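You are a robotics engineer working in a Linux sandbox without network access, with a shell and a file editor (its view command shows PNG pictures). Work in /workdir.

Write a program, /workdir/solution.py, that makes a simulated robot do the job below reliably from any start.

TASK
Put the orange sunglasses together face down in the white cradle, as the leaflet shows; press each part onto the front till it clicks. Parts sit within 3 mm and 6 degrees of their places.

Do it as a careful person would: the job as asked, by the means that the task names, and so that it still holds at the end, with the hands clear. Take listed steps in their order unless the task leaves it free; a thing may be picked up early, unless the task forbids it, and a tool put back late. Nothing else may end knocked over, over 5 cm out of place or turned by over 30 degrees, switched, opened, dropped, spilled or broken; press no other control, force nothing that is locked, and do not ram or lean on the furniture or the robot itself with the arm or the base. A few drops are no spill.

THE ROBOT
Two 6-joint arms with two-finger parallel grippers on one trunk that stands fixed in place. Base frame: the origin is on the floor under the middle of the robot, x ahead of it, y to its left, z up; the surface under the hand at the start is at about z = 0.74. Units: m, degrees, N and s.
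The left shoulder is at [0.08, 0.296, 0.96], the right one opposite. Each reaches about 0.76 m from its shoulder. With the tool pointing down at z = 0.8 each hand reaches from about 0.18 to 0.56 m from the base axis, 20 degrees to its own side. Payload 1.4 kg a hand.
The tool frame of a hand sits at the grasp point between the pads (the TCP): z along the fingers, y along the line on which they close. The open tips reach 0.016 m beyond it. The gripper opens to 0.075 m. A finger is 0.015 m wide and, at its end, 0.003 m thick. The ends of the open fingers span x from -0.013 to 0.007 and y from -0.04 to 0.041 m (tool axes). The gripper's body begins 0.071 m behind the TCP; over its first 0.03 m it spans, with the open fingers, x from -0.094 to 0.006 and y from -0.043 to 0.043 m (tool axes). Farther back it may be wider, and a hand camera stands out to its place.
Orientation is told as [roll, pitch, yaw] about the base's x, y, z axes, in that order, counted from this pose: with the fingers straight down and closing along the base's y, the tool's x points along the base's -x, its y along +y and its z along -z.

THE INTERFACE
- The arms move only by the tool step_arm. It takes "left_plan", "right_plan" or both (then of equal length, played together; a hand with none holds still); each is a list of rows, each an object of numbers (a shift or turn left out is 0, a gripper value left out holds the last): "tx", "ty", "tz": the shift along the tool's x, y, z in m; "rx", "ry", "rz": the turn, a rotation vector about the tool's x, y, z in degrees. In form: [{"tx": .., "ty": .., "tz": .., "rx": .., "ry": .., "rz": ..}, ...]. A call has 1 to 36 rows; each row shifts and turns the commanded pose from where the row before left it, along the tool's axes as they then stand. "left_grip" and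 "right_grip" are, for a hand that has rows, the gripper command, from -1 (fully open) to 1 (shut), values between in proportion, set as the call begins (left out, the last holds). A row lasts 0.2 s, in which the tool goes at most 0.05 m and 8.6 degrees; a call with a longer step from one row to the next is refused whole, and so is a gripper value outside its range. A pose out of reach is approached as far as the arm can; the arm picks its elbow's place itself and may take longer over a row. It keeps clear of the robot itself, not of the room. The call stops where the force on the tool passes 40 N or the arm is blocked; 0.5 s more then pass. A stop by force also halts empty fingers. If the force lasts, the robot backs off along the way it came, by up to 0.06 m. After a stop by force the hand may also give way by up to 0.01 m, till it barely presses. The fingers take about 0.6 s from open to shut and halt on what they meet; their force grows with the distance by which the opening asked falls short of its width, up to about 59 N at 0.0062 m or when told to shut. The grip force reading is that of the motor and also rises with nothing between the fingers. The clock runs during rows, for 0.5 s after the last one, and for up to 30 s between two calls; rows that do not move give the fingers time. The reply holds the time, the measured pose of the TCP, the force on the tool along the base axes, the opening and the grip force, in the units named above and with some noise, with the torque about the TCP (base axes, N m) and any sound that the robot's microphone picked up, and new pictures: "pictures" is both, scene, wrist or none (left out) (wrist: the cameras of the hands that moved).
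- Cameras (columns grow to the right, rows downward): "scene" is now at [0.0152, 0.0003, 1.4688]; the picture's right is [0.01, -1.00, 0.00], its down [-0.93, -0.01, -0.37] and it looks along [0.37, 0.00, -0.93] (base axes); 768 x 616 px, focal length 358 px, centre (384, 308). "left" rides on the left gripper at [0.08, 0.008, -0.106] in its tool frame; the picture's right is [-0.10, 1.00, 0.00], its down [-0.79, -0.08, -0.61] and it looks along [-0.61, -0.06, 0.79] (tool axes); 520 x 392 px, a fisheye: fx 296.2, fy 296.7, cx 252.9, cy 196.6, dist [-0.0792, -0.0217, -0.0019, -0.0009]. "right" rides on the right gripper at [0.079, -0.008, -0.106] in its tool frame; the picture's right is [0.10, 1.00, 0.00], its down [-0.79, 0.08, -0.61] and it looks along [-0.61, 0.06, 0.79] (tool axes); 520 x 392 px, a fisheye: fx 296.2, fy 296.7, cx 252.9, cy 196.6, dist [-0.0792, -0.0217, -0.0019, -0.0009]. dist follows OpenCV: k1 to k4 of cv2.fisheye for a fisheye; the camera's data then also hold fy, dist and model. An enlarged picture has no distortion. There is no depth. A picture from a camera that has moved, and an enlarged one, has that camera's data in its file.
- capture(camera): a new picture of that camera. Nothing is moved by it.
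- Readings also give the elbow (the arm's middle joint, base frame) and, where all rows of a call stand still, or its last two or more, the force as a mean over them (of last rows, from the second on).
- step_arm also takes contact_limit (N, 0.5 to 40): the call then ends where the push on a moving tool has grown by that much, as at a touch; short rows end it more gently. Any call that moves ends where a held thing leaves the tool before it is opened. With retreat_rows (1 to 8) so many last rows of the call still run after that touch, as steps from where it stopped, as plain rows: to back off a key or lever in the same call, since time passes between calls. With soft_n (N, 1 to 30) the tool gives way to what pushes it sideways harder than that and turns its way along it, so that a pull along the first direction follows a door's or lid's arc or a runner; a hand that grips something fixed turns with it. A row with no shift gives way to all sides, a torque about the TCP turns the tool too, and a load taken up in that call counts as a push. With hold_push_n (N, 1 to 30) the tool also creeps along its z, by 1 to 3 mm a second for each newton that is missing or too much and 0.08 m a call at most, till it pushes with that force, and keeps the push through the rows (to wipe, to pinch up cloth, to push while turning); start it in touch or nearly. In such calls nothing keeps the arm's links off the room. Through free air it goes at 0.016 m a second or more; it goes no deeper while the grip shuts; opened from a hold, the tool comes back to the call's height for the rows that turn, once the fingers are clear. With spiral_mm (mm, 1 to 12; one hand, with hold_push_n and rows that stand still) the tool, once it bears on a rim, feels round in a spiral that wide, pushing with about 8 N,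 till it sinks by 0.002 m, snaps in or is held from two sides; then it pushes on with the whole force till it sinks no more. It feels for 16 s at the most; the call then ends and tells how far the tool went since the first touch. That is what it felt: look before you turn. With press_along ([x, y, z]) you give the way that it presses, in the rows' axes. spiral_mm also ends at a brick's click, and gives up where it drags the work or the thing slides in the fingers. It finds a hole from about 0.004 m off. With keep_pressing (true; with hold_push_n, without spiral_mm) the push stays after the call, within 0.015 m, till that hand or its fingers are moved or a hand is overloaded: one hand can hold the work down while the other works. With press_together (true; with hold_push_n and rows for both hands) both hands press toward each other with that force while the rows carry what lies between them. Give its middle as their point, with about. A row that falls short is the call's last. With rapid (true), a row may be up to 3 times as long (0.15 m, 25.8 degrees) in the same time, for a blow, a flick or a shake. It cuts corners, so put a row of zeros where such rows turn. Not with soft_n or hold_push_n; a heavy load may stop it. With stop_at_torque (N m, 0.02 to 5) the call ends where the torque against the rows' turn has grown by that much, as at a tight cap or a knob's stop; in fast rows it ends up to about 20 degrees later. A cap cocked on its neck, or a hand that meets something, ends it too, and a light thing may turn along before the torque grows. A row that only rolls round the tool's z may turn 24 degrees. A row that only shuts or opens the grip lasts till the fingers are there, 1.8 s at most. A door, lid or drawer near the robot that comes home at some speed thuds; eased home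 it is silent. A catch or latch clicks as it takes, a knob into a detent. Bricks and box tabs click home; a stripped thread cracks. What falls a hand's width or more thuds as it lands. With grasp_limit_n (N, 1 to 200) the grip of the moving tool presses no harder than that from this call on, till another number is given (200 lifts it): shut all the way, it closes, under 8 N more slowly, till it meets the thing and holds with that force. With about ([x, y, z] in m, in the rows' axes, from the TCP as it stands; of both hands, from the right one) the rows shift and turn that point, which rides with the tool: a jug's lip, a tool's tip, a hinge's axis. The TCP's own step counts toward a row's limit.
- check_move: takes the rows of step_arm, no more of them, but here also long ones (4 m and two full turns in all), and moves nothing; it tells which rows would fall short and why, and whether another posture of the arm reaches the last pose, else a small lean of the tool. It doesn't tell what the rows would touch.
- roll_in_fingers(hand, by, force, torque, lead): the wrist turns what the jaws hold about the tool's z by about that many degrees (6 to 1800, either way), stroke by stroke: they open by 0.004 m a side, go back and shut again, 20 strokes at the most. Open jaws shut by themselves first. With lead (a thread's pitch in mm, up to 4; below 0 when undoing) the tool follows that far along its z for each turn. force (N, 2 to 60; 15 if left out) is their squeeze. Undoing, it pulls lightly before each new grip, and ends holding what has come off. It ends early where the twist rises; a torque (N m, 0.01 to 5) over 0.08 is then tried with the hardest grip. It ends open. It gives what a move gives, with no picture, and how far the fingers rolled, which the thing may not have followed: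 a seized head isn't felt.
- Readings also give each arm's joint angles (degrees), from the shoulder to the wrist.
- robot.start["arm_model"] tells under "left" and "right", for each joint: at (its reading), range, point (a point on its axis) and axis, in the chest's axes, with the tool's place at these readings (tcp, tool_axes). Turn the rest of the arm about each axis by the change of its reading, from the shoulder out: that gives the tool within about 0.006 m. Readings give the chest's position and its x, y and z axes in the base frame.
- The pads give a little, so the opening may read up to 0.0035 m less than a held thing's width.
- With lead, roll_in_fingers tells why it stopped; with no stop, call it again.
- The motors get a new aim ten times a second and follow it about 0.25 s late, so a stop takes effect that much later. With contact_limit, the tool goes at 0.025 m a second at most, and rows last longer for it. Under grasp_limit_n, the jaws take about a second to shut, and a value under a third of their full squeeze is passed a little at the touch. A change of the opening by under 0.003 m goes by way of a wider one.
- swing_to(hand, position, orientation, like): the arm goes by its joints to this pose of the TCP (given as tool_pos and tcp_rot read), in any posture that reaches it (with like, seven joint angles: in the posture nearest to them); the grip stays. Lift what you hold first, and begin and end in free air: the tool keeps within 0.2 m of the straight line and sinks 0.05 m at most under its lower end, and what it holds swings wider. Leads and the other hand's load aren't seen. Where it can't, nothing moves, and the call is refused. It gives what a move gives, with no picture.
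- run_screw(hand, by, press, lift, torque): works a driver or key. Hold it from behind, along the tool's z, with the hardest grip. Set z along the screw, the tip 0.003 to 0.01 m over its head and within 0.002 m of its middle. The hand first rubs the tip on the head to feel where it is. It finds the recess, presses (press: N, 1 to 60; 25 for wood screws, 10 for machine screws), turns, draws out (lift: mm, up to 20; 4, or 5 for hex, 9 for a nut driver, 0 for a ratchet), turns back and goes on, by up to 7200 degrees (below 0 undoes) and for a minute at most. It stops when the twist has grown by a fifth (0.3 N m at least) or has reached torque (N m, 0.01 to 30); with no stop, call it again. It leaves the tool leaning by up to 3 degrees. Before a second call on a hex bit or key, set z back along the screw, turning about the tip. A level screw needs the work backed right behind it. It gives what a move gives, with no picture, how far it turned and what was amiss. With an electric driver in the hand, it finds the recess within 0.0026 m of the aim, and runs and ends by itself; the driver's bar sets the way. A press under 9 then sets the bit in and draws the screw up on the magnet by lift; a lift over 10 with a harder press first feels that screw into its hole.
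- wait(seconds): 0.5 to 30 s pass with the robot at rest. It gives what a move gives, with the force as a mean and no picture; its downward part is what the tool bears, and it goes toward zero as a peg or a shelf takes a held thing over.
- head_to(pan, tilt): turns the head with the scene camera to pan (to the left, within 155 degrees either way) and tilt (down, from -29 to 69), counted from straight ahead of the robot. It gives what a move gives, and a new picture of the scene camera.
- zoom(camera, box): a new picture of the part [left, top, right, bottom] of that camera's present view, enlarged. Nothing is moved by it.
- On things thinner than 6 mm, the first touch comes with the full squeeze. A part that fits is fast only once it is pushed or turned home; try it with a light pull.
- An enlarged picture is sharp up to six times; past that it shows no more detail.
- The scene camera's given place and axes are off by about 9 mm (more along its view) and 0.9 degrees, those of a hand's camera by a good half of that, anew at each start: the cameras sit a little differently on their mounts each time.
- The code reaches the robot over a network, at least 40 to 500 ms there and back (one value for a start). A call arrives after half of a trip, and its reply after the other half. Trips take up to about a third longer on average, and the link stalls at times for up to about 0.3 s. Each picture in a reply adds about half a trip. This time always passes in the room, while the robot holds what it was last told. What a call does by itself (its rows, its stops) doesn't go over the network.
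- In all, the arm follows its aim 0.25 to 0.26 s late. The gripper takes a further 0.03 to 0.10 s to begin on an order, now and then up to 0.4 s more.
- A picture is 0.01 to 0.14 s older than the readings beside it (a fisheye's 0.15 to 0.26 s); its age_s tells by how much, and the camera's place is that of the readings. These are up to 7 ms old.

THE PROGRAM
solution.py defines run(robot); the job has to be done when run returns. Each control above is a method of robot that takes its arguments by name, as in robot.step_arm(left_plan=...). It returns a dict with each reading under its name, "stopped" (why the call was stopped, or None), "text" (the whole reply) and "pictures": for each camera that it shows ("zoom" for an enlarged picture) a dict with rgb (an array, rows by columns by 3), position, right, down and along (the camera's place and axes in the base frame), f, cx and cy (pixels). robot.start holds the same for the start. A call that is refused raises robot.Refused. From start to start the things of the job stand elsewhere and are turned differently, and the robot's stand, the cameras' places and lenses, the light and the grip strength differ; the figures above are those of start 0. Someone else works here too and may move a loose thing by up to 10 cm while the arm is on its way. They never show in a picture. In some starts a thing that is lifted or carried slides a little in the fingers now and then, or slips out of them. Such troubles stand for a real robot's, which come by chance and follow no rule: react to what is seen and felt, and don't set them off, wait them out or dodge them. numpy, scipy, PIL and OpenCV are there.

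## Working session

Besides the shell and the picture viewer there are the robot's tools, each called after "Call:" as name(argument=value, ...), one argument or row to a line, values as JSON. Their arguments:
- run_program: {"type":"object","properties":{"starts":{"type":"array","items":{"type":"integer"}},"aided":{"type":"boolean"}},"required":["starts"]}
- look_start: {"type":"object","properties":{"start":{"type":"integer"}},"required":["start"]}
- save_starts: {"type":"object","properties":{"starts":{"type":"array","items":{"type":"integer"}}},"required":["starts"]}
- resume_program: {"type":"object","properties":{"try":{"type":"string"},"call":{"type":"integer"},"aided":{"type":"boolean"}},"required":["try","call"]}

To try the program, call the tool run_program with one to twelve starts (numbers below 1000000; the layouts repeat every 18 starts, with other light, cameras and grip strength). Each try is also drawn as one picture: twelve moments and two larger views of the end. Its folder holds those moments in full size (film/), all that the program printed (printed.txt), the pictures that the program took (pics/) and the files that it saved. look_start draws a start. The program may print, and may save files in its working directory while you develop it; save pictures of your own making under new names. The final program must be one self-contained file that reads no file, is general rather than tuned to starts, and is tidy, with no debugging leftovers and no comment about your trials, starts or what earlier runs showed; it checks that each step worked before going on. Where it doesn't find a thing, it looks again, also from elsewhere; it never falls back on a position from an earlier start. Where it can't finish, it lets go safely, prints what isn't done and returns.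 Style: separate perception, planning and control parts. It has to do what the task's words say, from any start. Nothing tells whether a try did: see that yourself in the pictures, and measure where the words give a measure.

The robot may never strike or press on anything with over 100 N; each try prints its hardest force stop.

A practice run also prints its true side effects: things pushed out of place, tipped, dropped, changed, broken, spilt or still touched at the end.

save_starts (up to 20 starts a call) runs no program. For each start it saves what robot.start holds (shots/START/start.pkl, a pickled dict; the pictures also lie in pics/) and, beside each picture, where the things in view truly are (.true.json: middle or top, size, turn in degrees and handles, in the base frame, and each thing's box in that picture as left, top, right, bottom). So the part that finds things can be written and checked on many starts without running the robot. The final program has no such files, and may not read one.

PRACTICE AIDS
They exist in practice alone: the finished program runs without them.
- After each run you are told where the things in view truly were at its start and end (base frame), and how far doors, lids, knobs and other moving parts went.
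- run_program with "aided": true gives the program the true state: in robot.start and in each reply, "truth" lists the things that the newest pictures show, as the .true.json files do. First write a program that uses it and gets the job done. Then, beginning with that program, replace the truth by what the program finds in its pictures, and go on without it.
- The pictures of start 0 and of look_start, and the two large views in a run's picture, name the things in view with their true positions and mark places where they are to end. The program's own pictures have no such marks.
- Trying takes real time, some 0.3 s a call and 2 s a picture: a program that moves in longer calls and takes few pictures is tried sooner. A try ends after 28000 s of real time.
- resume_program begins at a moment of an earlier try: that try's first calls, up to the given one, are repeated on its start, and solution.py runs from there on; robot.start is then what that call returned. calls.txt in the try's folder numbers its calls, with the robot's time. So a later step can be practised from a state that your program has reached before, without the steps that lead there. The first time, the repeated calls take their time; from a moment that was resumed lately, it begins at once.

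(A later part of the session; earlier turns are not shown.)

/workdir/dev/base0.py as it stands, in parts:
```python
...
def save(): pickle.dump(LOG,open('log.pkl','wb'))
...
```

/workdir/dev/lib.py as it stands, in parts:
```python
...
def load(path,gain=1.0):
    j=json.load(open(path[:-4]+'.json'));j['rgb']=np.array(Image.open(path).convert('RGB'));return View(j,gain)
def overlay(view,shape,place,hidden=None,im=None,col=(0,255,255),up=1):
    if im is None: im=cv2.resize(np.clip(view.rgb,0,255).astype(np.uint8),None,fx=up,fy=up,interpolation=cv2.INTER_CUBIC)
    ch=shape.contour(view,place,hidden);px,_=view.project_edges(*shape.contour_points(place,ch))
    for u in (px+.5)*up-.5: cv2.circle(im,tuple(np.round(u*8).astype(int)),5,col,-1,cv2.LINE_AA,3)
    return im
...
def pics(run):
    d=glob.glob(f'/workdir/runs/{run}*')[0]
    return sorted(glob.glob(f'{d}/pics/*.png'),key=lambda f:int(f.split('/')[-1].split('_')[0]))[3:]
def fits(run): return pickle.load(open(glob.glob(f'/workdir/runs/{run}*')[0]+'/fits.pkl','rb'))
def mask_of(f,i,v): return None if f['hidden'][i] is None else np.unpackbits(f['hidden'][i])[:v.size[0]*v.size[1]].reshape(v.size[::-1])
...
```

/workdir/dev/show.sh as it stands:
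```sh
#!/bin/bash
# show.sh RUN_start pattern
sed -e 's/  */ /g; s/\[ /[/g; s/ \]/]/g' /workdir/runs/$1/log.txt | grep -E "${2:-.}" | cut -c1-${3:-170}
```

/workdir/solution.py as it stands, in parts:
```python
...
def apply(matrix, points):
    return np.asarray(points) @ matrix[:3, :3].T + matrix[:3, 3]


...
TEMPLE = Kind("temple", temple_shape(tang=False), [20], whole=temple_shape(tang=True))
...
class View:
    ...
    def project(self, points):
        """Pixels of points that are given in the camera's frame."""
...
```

```bash
cd /workdir; dev/show.sh 023_start9 '^\[([6-9][0-9]|1[0-9][0-9]) |Stop' 130 | grep -v "seen"
```

```text
[61 f29 p30] look [0.8 1.5 5.6 0.1 0.7 5.8] 0.99 [0.2 0.1 0. -0.1 -0.2 0.] [0. 0. 0.] 1.4 
[63 f31 p31] look [-0.3 1.4 7.2 0.3 -0. 5.4] 0.99 [0.2 -0.2 -0.1 -0.1 -0.2 0.1] [0. 0. 0.] 1.8 
[64 f31 p31] land 3.0 [-0.1, 0.2, 10.5]
[65 f33 p32] look [-0.9 0.6 2.2 -0. -0.1 5.4] 1.0 [0.2 -0.5 -0.7 -0.1 -0. -0.] [0. 0. 0.] 10.5 TOUCH
[65 f33 p32] gauged -0.2
[67 f35 p33] look [-0.4 -1.3 2.4 -0.1 -0.1 -0.] 1.0 [0.4 0.2 0.5 0.1 -0.1 0.] [0. 0. 0.] 0.5 
[69 f37 p34] look [0.6 0.3 5.6 -0. -0.1 -0.1] 0.99 [0.7 -0.6 0.1 -0. -0. -0.1] [0. 0. 0.] 1.8 
[71 f39 p35] look [1.7 -0.3 4.4 0.1 0. 0.1] 1.0 [-0.2 0.2 0. -0.1 -0. 0.1] [0. 0. 0.] 1.9 
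[73 f41 p36] look [-0.9 -0.1 4.7 0.1 0. -0.3] 0.99 [-0.6 0.2 0.2 -0. -0. -0.] [0. 0. 0.] 0.2 
[75 f43 p37] look [-0.1 -0.1 3.6 -0. 0.1 -0.] 1.0 [0.2 -0.4 0.2 -0. 0. -0.1] [0. 0. 0.] 1.0 
[76 f43 p37] down 2.4 [-2.2, 2.2, 6.4] clicks 0 elbow 90.2
[77 f45 p38] look [-0.1 -0.9 1.9 -0.2 -0.1 -0.] 1.0 [-0.2 -0. -0.4 -0. 0. -0.] [0. 0. 0.] 6.4 TOUCH
[79 f46 p39] load 0.98 0.1 0.0212 [-0. -0.1 0.1 0.1 0.1 -0.] [-0. -0.1 0.3 -0.2 -0.1 0.]
[81 f48 p40] look [1.2 -1.5 10.2 0.2 -0.3 0.1] 0.99 [0.3 -0.1 -0. -0.1 0. -0.] [0. 0. 0.] 1.6 
[83 f50 p41] look [0.1 0.2 3.4 0. 0.1 0.] 1.0 [-0.3 0.6 0. 0.1 -0. 0.1] [0. 0. 0.] 0.7 
[84 f50 p41] down 2.4 [-0.2, -0.7, 7.4] clicks 0 elbow 90.1
[85 f52 p42] look [-0.5 -0.5 1.8 -0.3 -0. 0.1] 1.0 [-0.2 -0. -0.5 0.1 0. -0.1] [0. 0. 0.] 7.4 TOUCH
[87 f53 p43] load 0.97 0.1 0.0212 [-0. -0.2 0.1 0. 0. -0.] [-0. -0.1 0.3 -0.2 -0.1 0.]
[89 f55 p44] look [-0.4 -0.2 10. 0.3 -0. -0.4] 0.98 [0.4 -0.2 0.2 0.1 0. -0.1] [0. 0. 0.] 1.7 
[91 f57 p45] look [-0.2 -1.3 6.4 0.1 0.2 -0.1] 1.0 [0.2 -0.2 0.2 0. 0. 0.] [0. 0. 0.] 2.2 
[92 f57 p45] down 2.4 [-1.4, 1.2, 8.3] clicks 0 elbow 90.3
[93 f59 p46] look [-0.2 -1.6 1.9 -0.2 0. -0.1] 1.0 [0.5 -0.9 -0.4 0.1 0. -0.1] [0. 0. 0.] 8.3 TOUCH
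[95 f60 p47] load 0.98 0.1 0.0212 [-0. -0.2 0.1 0.1 -0.1 -0.] [-0. -0.1 0.3 -0.2 -0.2 0.]
[97 f62 p48] look [1.6 -0.5 7.4 0.1 -0.2 0.2] 0.99 [-0.1 0.5 0.2 -0. 0. 0.1] [0. 0. 0.] 1.9 
[99 f64 p49] look [0.3 0.6 5.3 -0.1 -0. -0.2] 0.99 [-0.2 0.1 0.2 -0.1 -0. -0.] [0. 0. 0.] 1.3 
[100 f64 p49] down 0.6 [0.3, 0.1, 4.9] clicks 0 elbow 89.9
[101 f66 p50] look [-0.3 -0.1 -0.2 -0.4 0. -0.2] 1.0 [-0.2 0.1 -0. 0.1 0. -0.] [0. 0. 0.] 4.9 TOUCH
[105 f70 p51] front 0.87 [-0.3 -0.7 -0. 0. 0. -0.2] 0.86 [-0.4 -0.7 0.2 2.1 0.2 -0.1]
[109 f72 p54] found ['(214.5,332.5,764.0 yaw 86.0 tilt 0.0)', '(207.7,239.6,764.0 yaw 86.0 tilt 0.0)']
[109 f72 p54] == right lens left lean -10 heading 180 cost 26 (240.0,-4.0,740.0 yaw 60.0 tilt 0.0)
[111 f73 p55] locate 0.99 158 (217.6,326.1,764.0 yaw 85.5 tilt 0.2)
[114 f74 p56] locate 0.95 152 (217.8,325.5,764.0 yaw 85.6 tilt 0.4)
[116 f75 p57] locate 0.92 148 (218.0,325.4,764.0 yaw 85.6 tilt 0.5)
[119 f76 p58] load 0.98 0.3 0.051 [0.1 0.3 -0.1 0.3 -0.1 -0.1] [-0. -1. 0.6 0.1 -0.1 -0.1]
[122 f76 p58] land 4.0 [-0.6, 1.6, 9.1]
[129 f78 p61] found ['(229.3,-7.3,764.0 yaw 61.3 tilt 0.0)', '(207.7,239.6,764.0 yaw -94.1 tilt 0.0)']
[129 f78 p61] == right lens left lean -10 heading 0 cost 26 (300.0,216.0,740.0 yaw 0.0 tilt 0.0)
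[131 f79 p62] locate 0.99 158 (211.1,235.2,764.0 yaw -94.4 tilt 0.2)
[133 f80 p63] locate 0.91 146 (211.2,235.0,764.0 yaw -94.5 tilt 0.4)
[135 f81 p64] locate 0.9 144 (211.1,235.7,764.0 yaw -94.4 tilt 0.5)
[138 f82 p65] load 0.97 1.3 0.051 [0.9 1. 0. -0.2 -0.1 0.5] [0.1 0.3 -0.6 -0. -0.3 0.5]
[141 f82 p65] land 1.6 [0.6, 1.1, 7.9]
[142 f82 p65] land 3.6 [-3.1, 4.8, 14.6]
[150 f84 p68] found ['(288.2,211.6,764.0 yaw -178.6 tilt 0.0)', '(229.3,-7.3,764.0 yaw 61.3 tilt 0.0)']
[150 f84 p68] == right lens left lean 0 heading -90 cost 0 False
[152 f85 p69] locate 0.28 45 (284.9,213.8,764.0 yaw 4.7 tilt 0.0)
[152 f85 p69] TROUBLE the lens is not where it was
[159 f87 p72] found ['(288.2,211.6,764.0 yaw -178.6 tilt 0.0)', '(229.3,-7.3,764.0 yaw 61.3 tilt 0.0)']
[159 f87 p72] == right lens left lean 0 heading -90 cost 0 False
[161 f88 p73] locate 0.28 44 (284.3,213.4,764.0 yaw 4.2 tilt 0.0)
[161 f88 p73] TROUBLE the lens is not where it was
[168 f90 p76] found ['(289.6,206.1,764.0 yaw -178.8 tilt 0.0)', '(230.8,-12.9,764.0 yaw 61.3 tilt 0.0)']
[168 f90 p76] == right lens left lean 0 heading -90 cost 10 False
[170 f91 p77] locate 0.29 46 (284.5,212.2,764.0 yaw 4.6 tilt 0.0)
[170 f91 p77] TROUBLE the lens is not where it was
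[177 f93 p80] found ['(289.6,206.1,764.0 yaw -178.7 tilt 0.0)', '(230.8,-12.9,764.0 yaw 61.3 tilt 0.0)']
[177 f93 p80] == right lens left lean 0 heading -90 cost 20 False
[179 f94 p81] locate 0.29 46 (284.3,212.2,764.0 yaw 4.7 tilt 0.0)
[179 f94 p81] TROUBLE the lens is not where it was
[186 f96 p84] found ['(286.8,217.1,764.0 yaw -178.5 tilt 0.0)', '(228.0,-1.7,764.0 yaw -118.7 tilt 0.0)']
[186 f96 p84] == right lens left lean 0 heading 0 cost 18 (296.0,392.0,740.0 yaw 0.0 tilt 0.0)
[188 f97 p85] locate 0.21 34 (303.9,229.5,764.0 yaw -159.3 tilt 0.0)
[188 f97 p85] TROUBLE the lens is not where it was
Stopped, as the lens is not where it was. Not fitted: right lens, left lens, nose pad, brow bar, left temple, right temple.
```

```bash
cd /workdir; dev/show.sh 023_start1 '==|gauged|down|press|finger|front|TROUBLE|load|Stopped|moved' 130
```

```text
[31 f15 p17] == front left lean 0 heading 0 cost 0 False
[41 f19 p21] load 0.99 0.5 0.0213 [-0.3 0.4 0.2 0.1 0.1 0.2] [-0. -0.3 0.5 0.3 0.2 -0.]
[43 f20 p22] load 0.97 0.1 0.0213 [0.1 0.1 -0. 0.2 -0. 0.1] [0. -0.2 0.4 0.5 0.1 0.]
[48 f26 p25] gauged -0.1
[53 f30 p27] down 2.1 [-3.4, 4.5, 6.2] clicks 0 elbow 65.8
[56 f33 p29] load 0.95 0.1 0.0213 [0. 0. 0. 0.2 -0.1 0.1] [0. -0.2 0.4 0.4 0.1 0.1]
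[63 f39 p32] down 2.2 [1.4, -0.2, 5.6] clicks 0 elbow 64.9
[66 f42 p34] load 0.94 0.3 0.0213 [0. -0.1 0.2 0.4 -0.5 0.1] [-0. -0.3 0.5 0.6 -0.3 0.1]
[71 f46 p36] down 2.3 [3.5, -2.5, 7.4] clicks 0 elbow 66.7
[74 f49 p38] load 0.93 0.4 0.0213 [0. -0.1 0.1 -1.6 0.9 0.1] [-0. -0.3 0.5 -1.4 1.1 0.1]
[87 f61 p44] down 2.1 [-2.9, 3.7, 2.3] clicks 0 elbow 64.9
[93 f67 p46] front 0.87 [-0.5 0.3 -0. -0. -0. -0.] 0.86 [-0.4 0.5 -0.8 -0.1 -0.6 -0.2]
[97 f69 p49] == right lens right lean 10 heading 90 cost 10 False
[109 f74 p54] load 0.95 0.6 0.04 [-0.1 0.1 0.9 0.5 0.6 -0.2] [3.5 -0.2 -0.3 0.6 0.2 -0.2]
[111 f75 p55] load 0.88 0.4 0.04 [1.5 0.2 2.1 0.4 -1.5 0.5] [5. -0.1 1.8 1. -1.2 0.3]
[119 f91 p59] down 1.7 [-1.1, -0.4, 10.3] clicks 0 elbow 106.9
[125 f91 p59] finger 3.9 [-0.6, 0.5, 12.0] 0
[126 f91 p59] press 5.4 [-1.1, 0.4, 15.4] 0
[127 f91 p59] press 8.1 [-3.3, -0.5, 25.8] 1
[131 f92 p61] == left lens left lean 0 heading 180 cost 18 (296.0,120.0,740.0 yaw 0.0 tilt 0.0)
[141 f96 p65] load 0.84 0.4 0.051 [0.1 -0.5 -0.2 0.5 -0.2 -0.3] [-0.1 -1.2 -0.2 -0.1 -0.4 -0.1]
[151 f97 p67] == left lens left lean 0 heading -90 cost 0 False
[162 f101 p71] load 0.83 1.3 0.0398 [0.9 1.1 -0.3 0.5 0. 0.3] [1.6 0.1 0.5 0.5 -0.2 0.4]
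[164 f102 p72] load 0.9 0.3 0.0398 [0.9 -0.2 -0.9 0.8 0.6 0.1] [2.4 -0.1 -0.4 1.3 0.4 0.4]
[182 f138 p81] down 2.1 [-0.6, -1.1, 7.9] clicks 0 elbow 74.9
[189 f138 p81] finger 1.8 [1.1, -1.5, 5.6] 1
[193 f139 p83] == nose pad right lean 0 heading 180 cost 18 (294.4,119.2,740.0 yaw 60.0 tilt 0.0)
[203 f143 p87] load 0.84 0.4 0.0125 [-0. -0.5 -0. -0. 0.1 0.] [-0. -0.6 1.2 0.3 0.1 0.]
[215 f144 p89] == nose pad right lean 0 heading 0 cost 0 False
[224 f148 p93] load 0.87 1.9 0.0125 [-0.2 2.1 0.1 -0.1 -0.1 0.1] [-0.2 1.3 0.3 -0.3 -0.1 0.1]
[227 f149 p94] load 0.98 0.1 0.0125 [-0.1 0.3 -0.7 -0.2 0.1 0.2] [-0.3 1.6 -0.4 -0.5 -0. 0.3]
[235 f165 p98] gauged 3.5
[240 f173 p100] down 1.2 [0.2, -1.1, 3.6] clicks 1 elbow 87.0
[245 f174 p102] == brow bar right lean 0 heading 90 cost 0 False
[258 f179 p107] load 1.0 0.1 0.0083 [-0.1 -0.1 -0. -0.1 -0. -0.2] [0.4 -0.1 1.1 -0.1 -0.2 -0.2]
[261 f180 p108] load 0.99 0.5 0.0083 [-0.1 0.2 -0.2 -0.3 1.7 0.3] [0.3 0.1 0.9 -0.4 1.6 0.1]
[268 f196 p112] gauged -1.6
[275 f208 p115] down 4.2 [-0.5, 0.1, 8.7] clicks 0 elbow 81.3
[278 f213 p117] load 0.98 0.5 0.0083 [0.6 0.1 0.5 -0.1 1.1 0.2] [0.2 -0.1 0. -0.1 0.9 -0.]
[291 f237 p123] down 0.7 [-2.4, -2.2, 1.4] clicks 0 elbow 80.7
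[293 f241 p124] press 2.7 [-0.1, 0.4, 4.6] 1
[300 f243 p127] == left temple right lean 10 heading 0 cost 7 False
[312 f248 p132] load 0.93 0.8 0.0043 [-0.8 0.8 -0. -0.2 0.6 0.1] [-0.8 1.5 1.1 -0.1 0.6 0.1]
[314 f249 p133] load 0.94 1.2 0.0043 [0. 1.2 -0.1 -0.5 -0.1 0.1] [-0.8 2.7 1. -0.7 0.5 0.2]
[321 f265 p137] gauged -3.3
[326 f273 p139] down 5.3 [-0.1, 1.2, 12.9] clicks 0 elbow 74.8
[329 f278 p141] load 0.93 0.9 0.0043 [0.1 1. -0.1 -0.3 -0.2 0.1] [-0.9 5.5 -2.5 -1. 0.3 0.3]
[336 f290 p144] down 5.7 [1.4, 1.7, 14.3] clicks 0 elbow 74.8
[339 f295 p146] load 0.92 0.8 0.0043 [0.1 0.9 -0.2 -0.3 -0.2 0.1] [-0.9 5.4 -2.6 -1. 0.3 0.3]
[346 f307 p149] down 5.4 [0.5, -0.3, 11.8] clicks 0 elbow 74.9
[349 f312 p151] load 0.93 0.8 0.0043 [0.1 0.9 -0.1 -0.3 -0.2 0.1] [-0.9 5.5 -2.5 -1. 0.3 0.3]
[356 f324 p154] down 5.3 [1.4, 0.9, 14.8] clicks 0 elbow 75.0
[359 f329 p156] load 0.92 0.8 0.0043 [0.1 0.9 -0.2 -0.3 -0.2 0.1] [-0.9 5.4 -2.5 -1. 0.3 0.3]
[364 f337 p158] down 5.4 [2.0, 0.3, 13.2] clicks 0 elbow 74.7
[367 f342 p160] load 0.93 0.8 0.0043 [0.1 0.9 -0.1 -0.3 -0.2 0.1] [-0.9 5.5 -2.5 -1. 0.3 0.3]
[382 f370 p167] down 5.6 [1.3, 1.7, 13.8] clicks 0 elbow 74.6
[385 f375 p169] load 0.93 0.8 0.0043 [0.1 1. -0.1 -0.3 -0.2 0.1] [-0.9 5.5 -2.5 -1. 0.3 0.3]
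[398 f399 p175] down 5.2 [-0.2, 0.4, 12.7] clicks 0 elbow 74.9
[401 f404 p177] load 0.93 0.9 0.0043 [0.1 1. -0.1 -0.3 -0.1 0.1] [-0.9 5.5 -2.5 -1. 0.4 0.3]
[406 f412 p179] down 5.2 [1.8, 2.7, 14.6] clicks 0 elbow 74.4
[408 f416 p180] TROUBLE the temple doesn't go in
[424 f422 p187] == left temple right lean 10 heading 0 cost 7 False
[436 f427 p192] load 0.91 0.2 0.0043 [-0.3 -0.1 -0.1 -0.2 0.3 0.1] [-0.3 -1.3 0.2 0.1 0.3 0.1]
[438 f428 p193] load 0.84 0.2 0.0043 [-0.1 0.5 -0.8 -0.4 0. 0.1] [-0.4 -0.8 -0.6 -0.3 0.3 0.2]
[445 f444 p197] gauged 0.3
[454 f460 p201] down 1.4 [-0.7, 0.1, 1.0] clicks 0 elbow 72.6
[456 f464 p202] press 1.9 [0.5, -0.5, 4.1] 1
[485 f485 p228] TROUBLE no temple is to be seen
[515 f510 p258] TROUBLE no temple is to be seen
[545 f535 p288] TROUBLE no temple is to be seen
[575 f560 p318] TROUBLE no temple is to be seen
[601 f581 p344] == right temple left lean 30 heading 0 cost 21 False
[603 f582 p345] TROUBLE the temple is not where it was
Stopped, as the temple is not where it was. Not fitted: right temple.
END frame front [0.36, -0.049, 0.769] -90.0 0
```

```bash
cd /workdir; grep -c spiral dev/src_017/*.py runs/0*/solution.py | grep -v ":0"; dev/show.sh 023_start1 '^\[(30[0-9]|3[12][0-9]|33[0-9]|42[4-9]|43[0-9]|44[0-9]|45[0-9]) ' 130; cat > dev/crop.py <<'EOF'
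# crop.py RUN size fit... : enlarged crops round the held temple's lower end
exec(open('/workdir/dev/lib.py').read())
run=sys.argv[1];F=fits(run);P=pics(run);R=int(sys.argv[2]);ims=[]
for i in map(int,sys.argv[3:]):
    f=F[i];v=load(P[int(f['tags'][0][1:])],f['gain'][0]);up=500/(2*R)
    up=int(round(up));im=overlay(v,TEMPLE.shape,f['place'],mask_of(f,0,v),None,up=up)
    c=((v.project(apply(f['place'],[0,0,0]))+.5)*up).astype(int)
    ims.append(np.pad(im,((300,300),(300,300),(0,0)))[c[1]+300-250:c[1]+300+250,c[0]+300-150:c[0]+300+150])
Image.fromarray(np.hstack(ims)).save('/workdir/pics/t1.png')
EOF
python3 dev/crop.py 023_start1 40 248 249 278 427 428
```

```text
dev/src_017/60_job.py:2
runs/012_start0/solution.py:1
runs/013_start0/solution.py:2
runs/014_start0/solution.py:2
runs/014_start4/solution.py:2
runs/015_start0/solution.py:2
runs/016_start0/solution.py:2
runs/017_start0/solution.py:2
runs/017_start2/solution.py:2
runs/017_start4/solution.py:2
runs/017_start5/solution.py:2
runs/018_start0/solution.py:2
[300 f243 p127] found ['(450.9,-215.1,760.0 yaw -82.8 tilt 0.0)', '(441.9,-155.5,760.0 yaw -82.7 tilt 0.0)']
[300 f243 p127] == left temple right lean 10 heading 0 cost 7 False
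[302 f244 p128] locate 0.89 262 (441.1,-155.3,760.0 yaw -81.9 tilt 0.5)
[302 f244 p128] seen [-1.9 -0.3 -83.7 0.4 -0.3 0.7]
[305 f245 p129] locate 0.76 224 (440.8,-154.8,760.0 yaw -80.6 tilt 0.7)
[305 f245 p129] seen [-0.1 0.7 -85.8 0.3 -0.1 1.2]
[307 f246 p130] locate 0.75 220 (439.7,-155.5,760.0 yaw -80.9 tilt 0.5)
[307 f246 p130] seen [-3.1 0.8 -3.2 -0.2 0. -0.3]
[309 f247 p131] locate 0.78 230 (439.5,-155.8,760.0 yaw -81.0 tilt 0.6)
[309 f247 p131] seen [0. 0.4 -0.4 -0.1 0. -0.]
[312 f248 p132] load 0.93 0.8 0.0043 [-0.8 0.8 -0. -0.2 0.6 0.1] [-0.8 1.5 1.1 -0.1 0.6 0.1]
[314 f249 p133] load 0.94 1.2 0.0043 [0. 1.2 -0.1 -0.5 -0.1 0.1] [-0.8 2.7 1. -0.7 0.5 0.2]
[315 f253 p134] look [2.7 0.1 32.5 -0.7 -0.1 1.2] 0.98 [-3.7 -1.1 -0.9 0.1 0.5 0.2] 1.0 0.98 [-0.7 -0.6 -0.4] -0.9 
[317 f257 p135] look [5.2 -1. 13.9 0.4 -0.9 -0.7] 0.98 [-0.9 -0.2 -0.5 -0.1 0.4 -0.] 0.99 0.98 [-0.6 -0.7 -0.4] 1.1 
[319 f261 p136] look [3. 1.7 13. 0.5 0.1 -0.1] 0.99 [-0.5 -0.3 -0.5 -0.2 0.4 0.] 0.99 0.98 [-0.7 -0.7 -0.4] 2.8 
[320 f261 p136] land 6.1 [1.9, 1.4, 13.7]
[321 f265 p137] look [2.8 2. 12.3 0.8 0.2 -0.1] 0.99 [0.1 -0.5 -0.8 -0.3 0.3 0.2] 1.0 0.98 [-0.7 -0.7 -0.3] 13.7 TOUCH
[321 f265 p137] gauged -3.3
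[323 f269 p138] look [-0.2 -1.4 11.1 -0.5 -0. 0.] 0.98 [-0.3 0.1 0.2 -0.1 0.3 0.1] 0.99 0.98 [-0.8 -0.7 -0.4] 1.5 
[325 f273 p139] look [0.4 0.3 11.6 0.1 -0.1 0.1] 0.99 [-0.2 -0. 0.4 -0. 0.3 0.1] 0.99 0.98 [-0.8 -0.7 -0.3] 1.7 
[326 f273 p139] down 5.3 [-0.1, 1.2, 12.9] clicks 0 elbow 74.8
[327 f277 p140] look [0.5 0.2 9. 0.3 -0.1 0.1] 0.98 [0.5 -0.4 -0.8 -0.4 0.2 0.1] 0.99 0.98 [-0.8 -0.7 -0.2] 12.9 TOUCH
[329 f278 p141] load 0.93 0.9 0.0043 [0.1 1. -0.1 -0.3 -0.2 0.1] [-0.9 5.5 -2.5 -1. 0.3 0.3]
[331 f282 p142] look [1.3 -1.8 14.3 -0.4 -0.3 0.1] 0.99 [-0.1 0.4 0.7 -0.1 0.4 0.] 0.99 0.98 [-0.8 -0.7 -0.4] -0.7 
[333 f286 p143] look [0.7 -0.7 11.4 -0.1 0.1 -0.1] 0.99 [0. 0.2 0.6 0. 0.2 0.1] 0.99 0.98 [-0.7 -0.6 -0.4] -0.5 
[335 f290 p144] look [-0.1 -0.2 12.6 0.2 -0. 0.1] 0.99 [-0.1 0.2 -0.2 0. 0.2 0.1] 0.99 0.98 [-0.7 -0.6 -0.4] 1.3 
[336 f290 p144] down 5.7 [1.4, 1.7, 14.3] clicks 0 elbow 74.8
[337 f294 p145] look [-0.9 0.4 9.1 0.3 0.1 0.2] 0.99 [0.7 -0.4 -0.8 -0.2 0. 0.] 0.99 0.98 [-0.7 -0.6 -0.3] 14.3 TOUCH
[339 f295 p146] load 0.92 0.8 0.0043 [0.1 0.9 -0.2 -0.3 -0.2 0.1] [-0.9 5.4 -2.6 -1. 0.3 0.3]
[424 f422 p187] found ['(450.9,-215.1,760.0 yaw -82.7 tilt 0.0)']
[424 f422 p187] == left temple right lean 10 heading 0 cost 7 False
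[426 f423 p188] locate 0.87 258 (447.2,-218.9,760.0 yaw -82.0 tilt 0.8)
[426 f423 p188] seen [0.2 4.8 -88. -1.1 -0.7 0.]
[429 f424 p189] locate 0.78 230 (447.1,-219.8,760.0 yaw -81.6 tilt 0.7)
[429 f424 p189] seen [1. 1.7 -83.8 0.5 0.3 0.5]
[431 f425 p190] locate 0.74 219 (446.5,-218.1,760.0 yaw -81.4 tilt 0.6)
[431 f425 p190] seen [-2.8 -1. -1.8 -0.1 -0.1 0.]
[433 f426 p191] locate 0.84 243 (446.4,-219.0,760.0 yaw -81.5 tilt 0.4)
[433 f426 p191] seen [-1. 1. 0.1 0.1 0.3 0.1]
[436 f427 p192] load 0.91 0.2 0.0043 [-0.3 -0.1 -0.1 -0.2 0.3 0.1] [-0.3 -1.3 0.2 0.1 0.3 0.1]
[438 f428 p193] load 0.84 0.2 0.0043 [-0.1 0.5 -0.8 -0.4 0. 0.1] [-0.4 -0.8 -0.6 -0.3 0.3 0.2]
[439 f432 p194] look [3.7 -5.7 31.3 -0.7 -0.1 1.3] 0.98 [-0.1 0.8 0.7 0.2 -0. -0.1] 0.99 0.97 [-0.9 -0.6 -0.3] -1.7 
[441 f436 p195] look [1.9 3.7 15.1 1. 0.2 -0.9] 0.98 [-0.5 -0.2 0.4 -0. -0. 0.] 0.98 0.97 [-0.9 -0.6 -0.3] 1.8 
[443 f440 p196] look [3. 0.4 13.7 0. -0.2 -0.3] 0.99 [-0.3 -0.5 0.2 -0. 0.1 0.1] 0.99 0.98 [-0.9 -0.6 -0.3] 2.8 
[444 f440 p196] land 2.7 [2.4, 2.6, 10.7]
[445 f444 p197] look [3.4 -0.3 8.7 0. -0.2 -0.3] 0.99 [-0.5 -0.5 -0.3 -0.1 -0.1 0.1] 0.99 0.98 [-0.9 -0.5 -0.3] 10.7 TOUCH
[445 f444 p197] gauged 0.3
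[447 f448 p198] look [-1.6 -0.6 10.7 -0.2 0. -0.] 0.99 [0.4 0.5 0.2 0. -0. -0.1] 1.0 0.98 [-0.9 -0.5 -0.3] 2.1 
[449 f452 p199] look [1.3 -0.7 10.8 -0.1 -0.1 -0.2] 0.99 [-0.2 0.1 0.3 0.1 -0. 0.1] 0.99 0.98 [-0.9 -0.6 -0.3] 1.4 
[451 f456 p200] look [0.2 1. 11.6 0.1 -0.1 0.2] 0.99 [-0.4 -0.2 -0.1 -0. -0. 0.] 0.99 0.98 [-0.9 -0.6 -0.2] 1.7 
[453 f460 p201] look [-0.4 -0.3 11. 0. 0. 0.] 0.99 [0. 0.1 0.1 0. -0. -0.] 1.0 0.97 [-1. -0.5 -0.3] 1.6 
[454 f460 p201] down 1.4 [-0.7, 0.1, 1.0] clicks 0 elbow 72.6
[455 f464 p202] look [-0.6 -1.2 4. 0.1 0.1 0.3] 0.98 [0.1 0.1 -0.1 -0.2 0.1 -0.1] 1.0 0.95 [-1.1 -0.3 -0.6] 1.0 TOUCH
[456 f464 p202] press 1.9 [0.5, -0.5, 4.1] 1
```

```bash
cd /workdir; ls; wc -l src/*; ls dev runs | head -80
```

```text
__pycache__
build.sh
dev
pics
runs
shots
solution.py
src
start0
tile.py
   72 src/00_head.py
  122 src/10_shapes.py
   97 src/15_things.py
  230 src/20_track.py
  169 src/30_scene.py
  183 src/35_eye.py
   88 src/40_chain.py
  260 src/45_plan.py
  184 src/50_hand.py
  374 src/60_job.py
 1779 total
dev:
an1.py
an2.py
an3.py
an4.py
an5.py
an6.py
bar.pkl
base0.py
col.py
cradle.pkl
cradles.pkl
crop.py
ed.py
exp1.py
exp2.py
exp3.py
exp4.py
fit2.py
fit3.py
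fit4.py
fit_front.py
fits.py
front.pkl
hook.py
lens.pkl
lib.py
models.py
pad.pkl
reach.py
reach2.py
rect.py
sheet.py
show.sh
src_017
t10.py
t11.py
t12.py
t13.py
t14.py
t2.py
t3.py
t4.py
t5.py
t6.py
t7.py
t8.py
t9.py
t_scene.py
temple.pkl
x_body.py

runs:
002_start1
003_start0
004_start0
005_start0
006_start0
007_start0
008_start0
009_start0
009_start1
009_start10
009_start11
009_start2
009_start3
009_start4
009_start5
009_start6
009_start7
009_start8
009_start9
010_start0
011_start0
012_start0
013_start0
014_start0
014_start4
015_start0
016_start0
```

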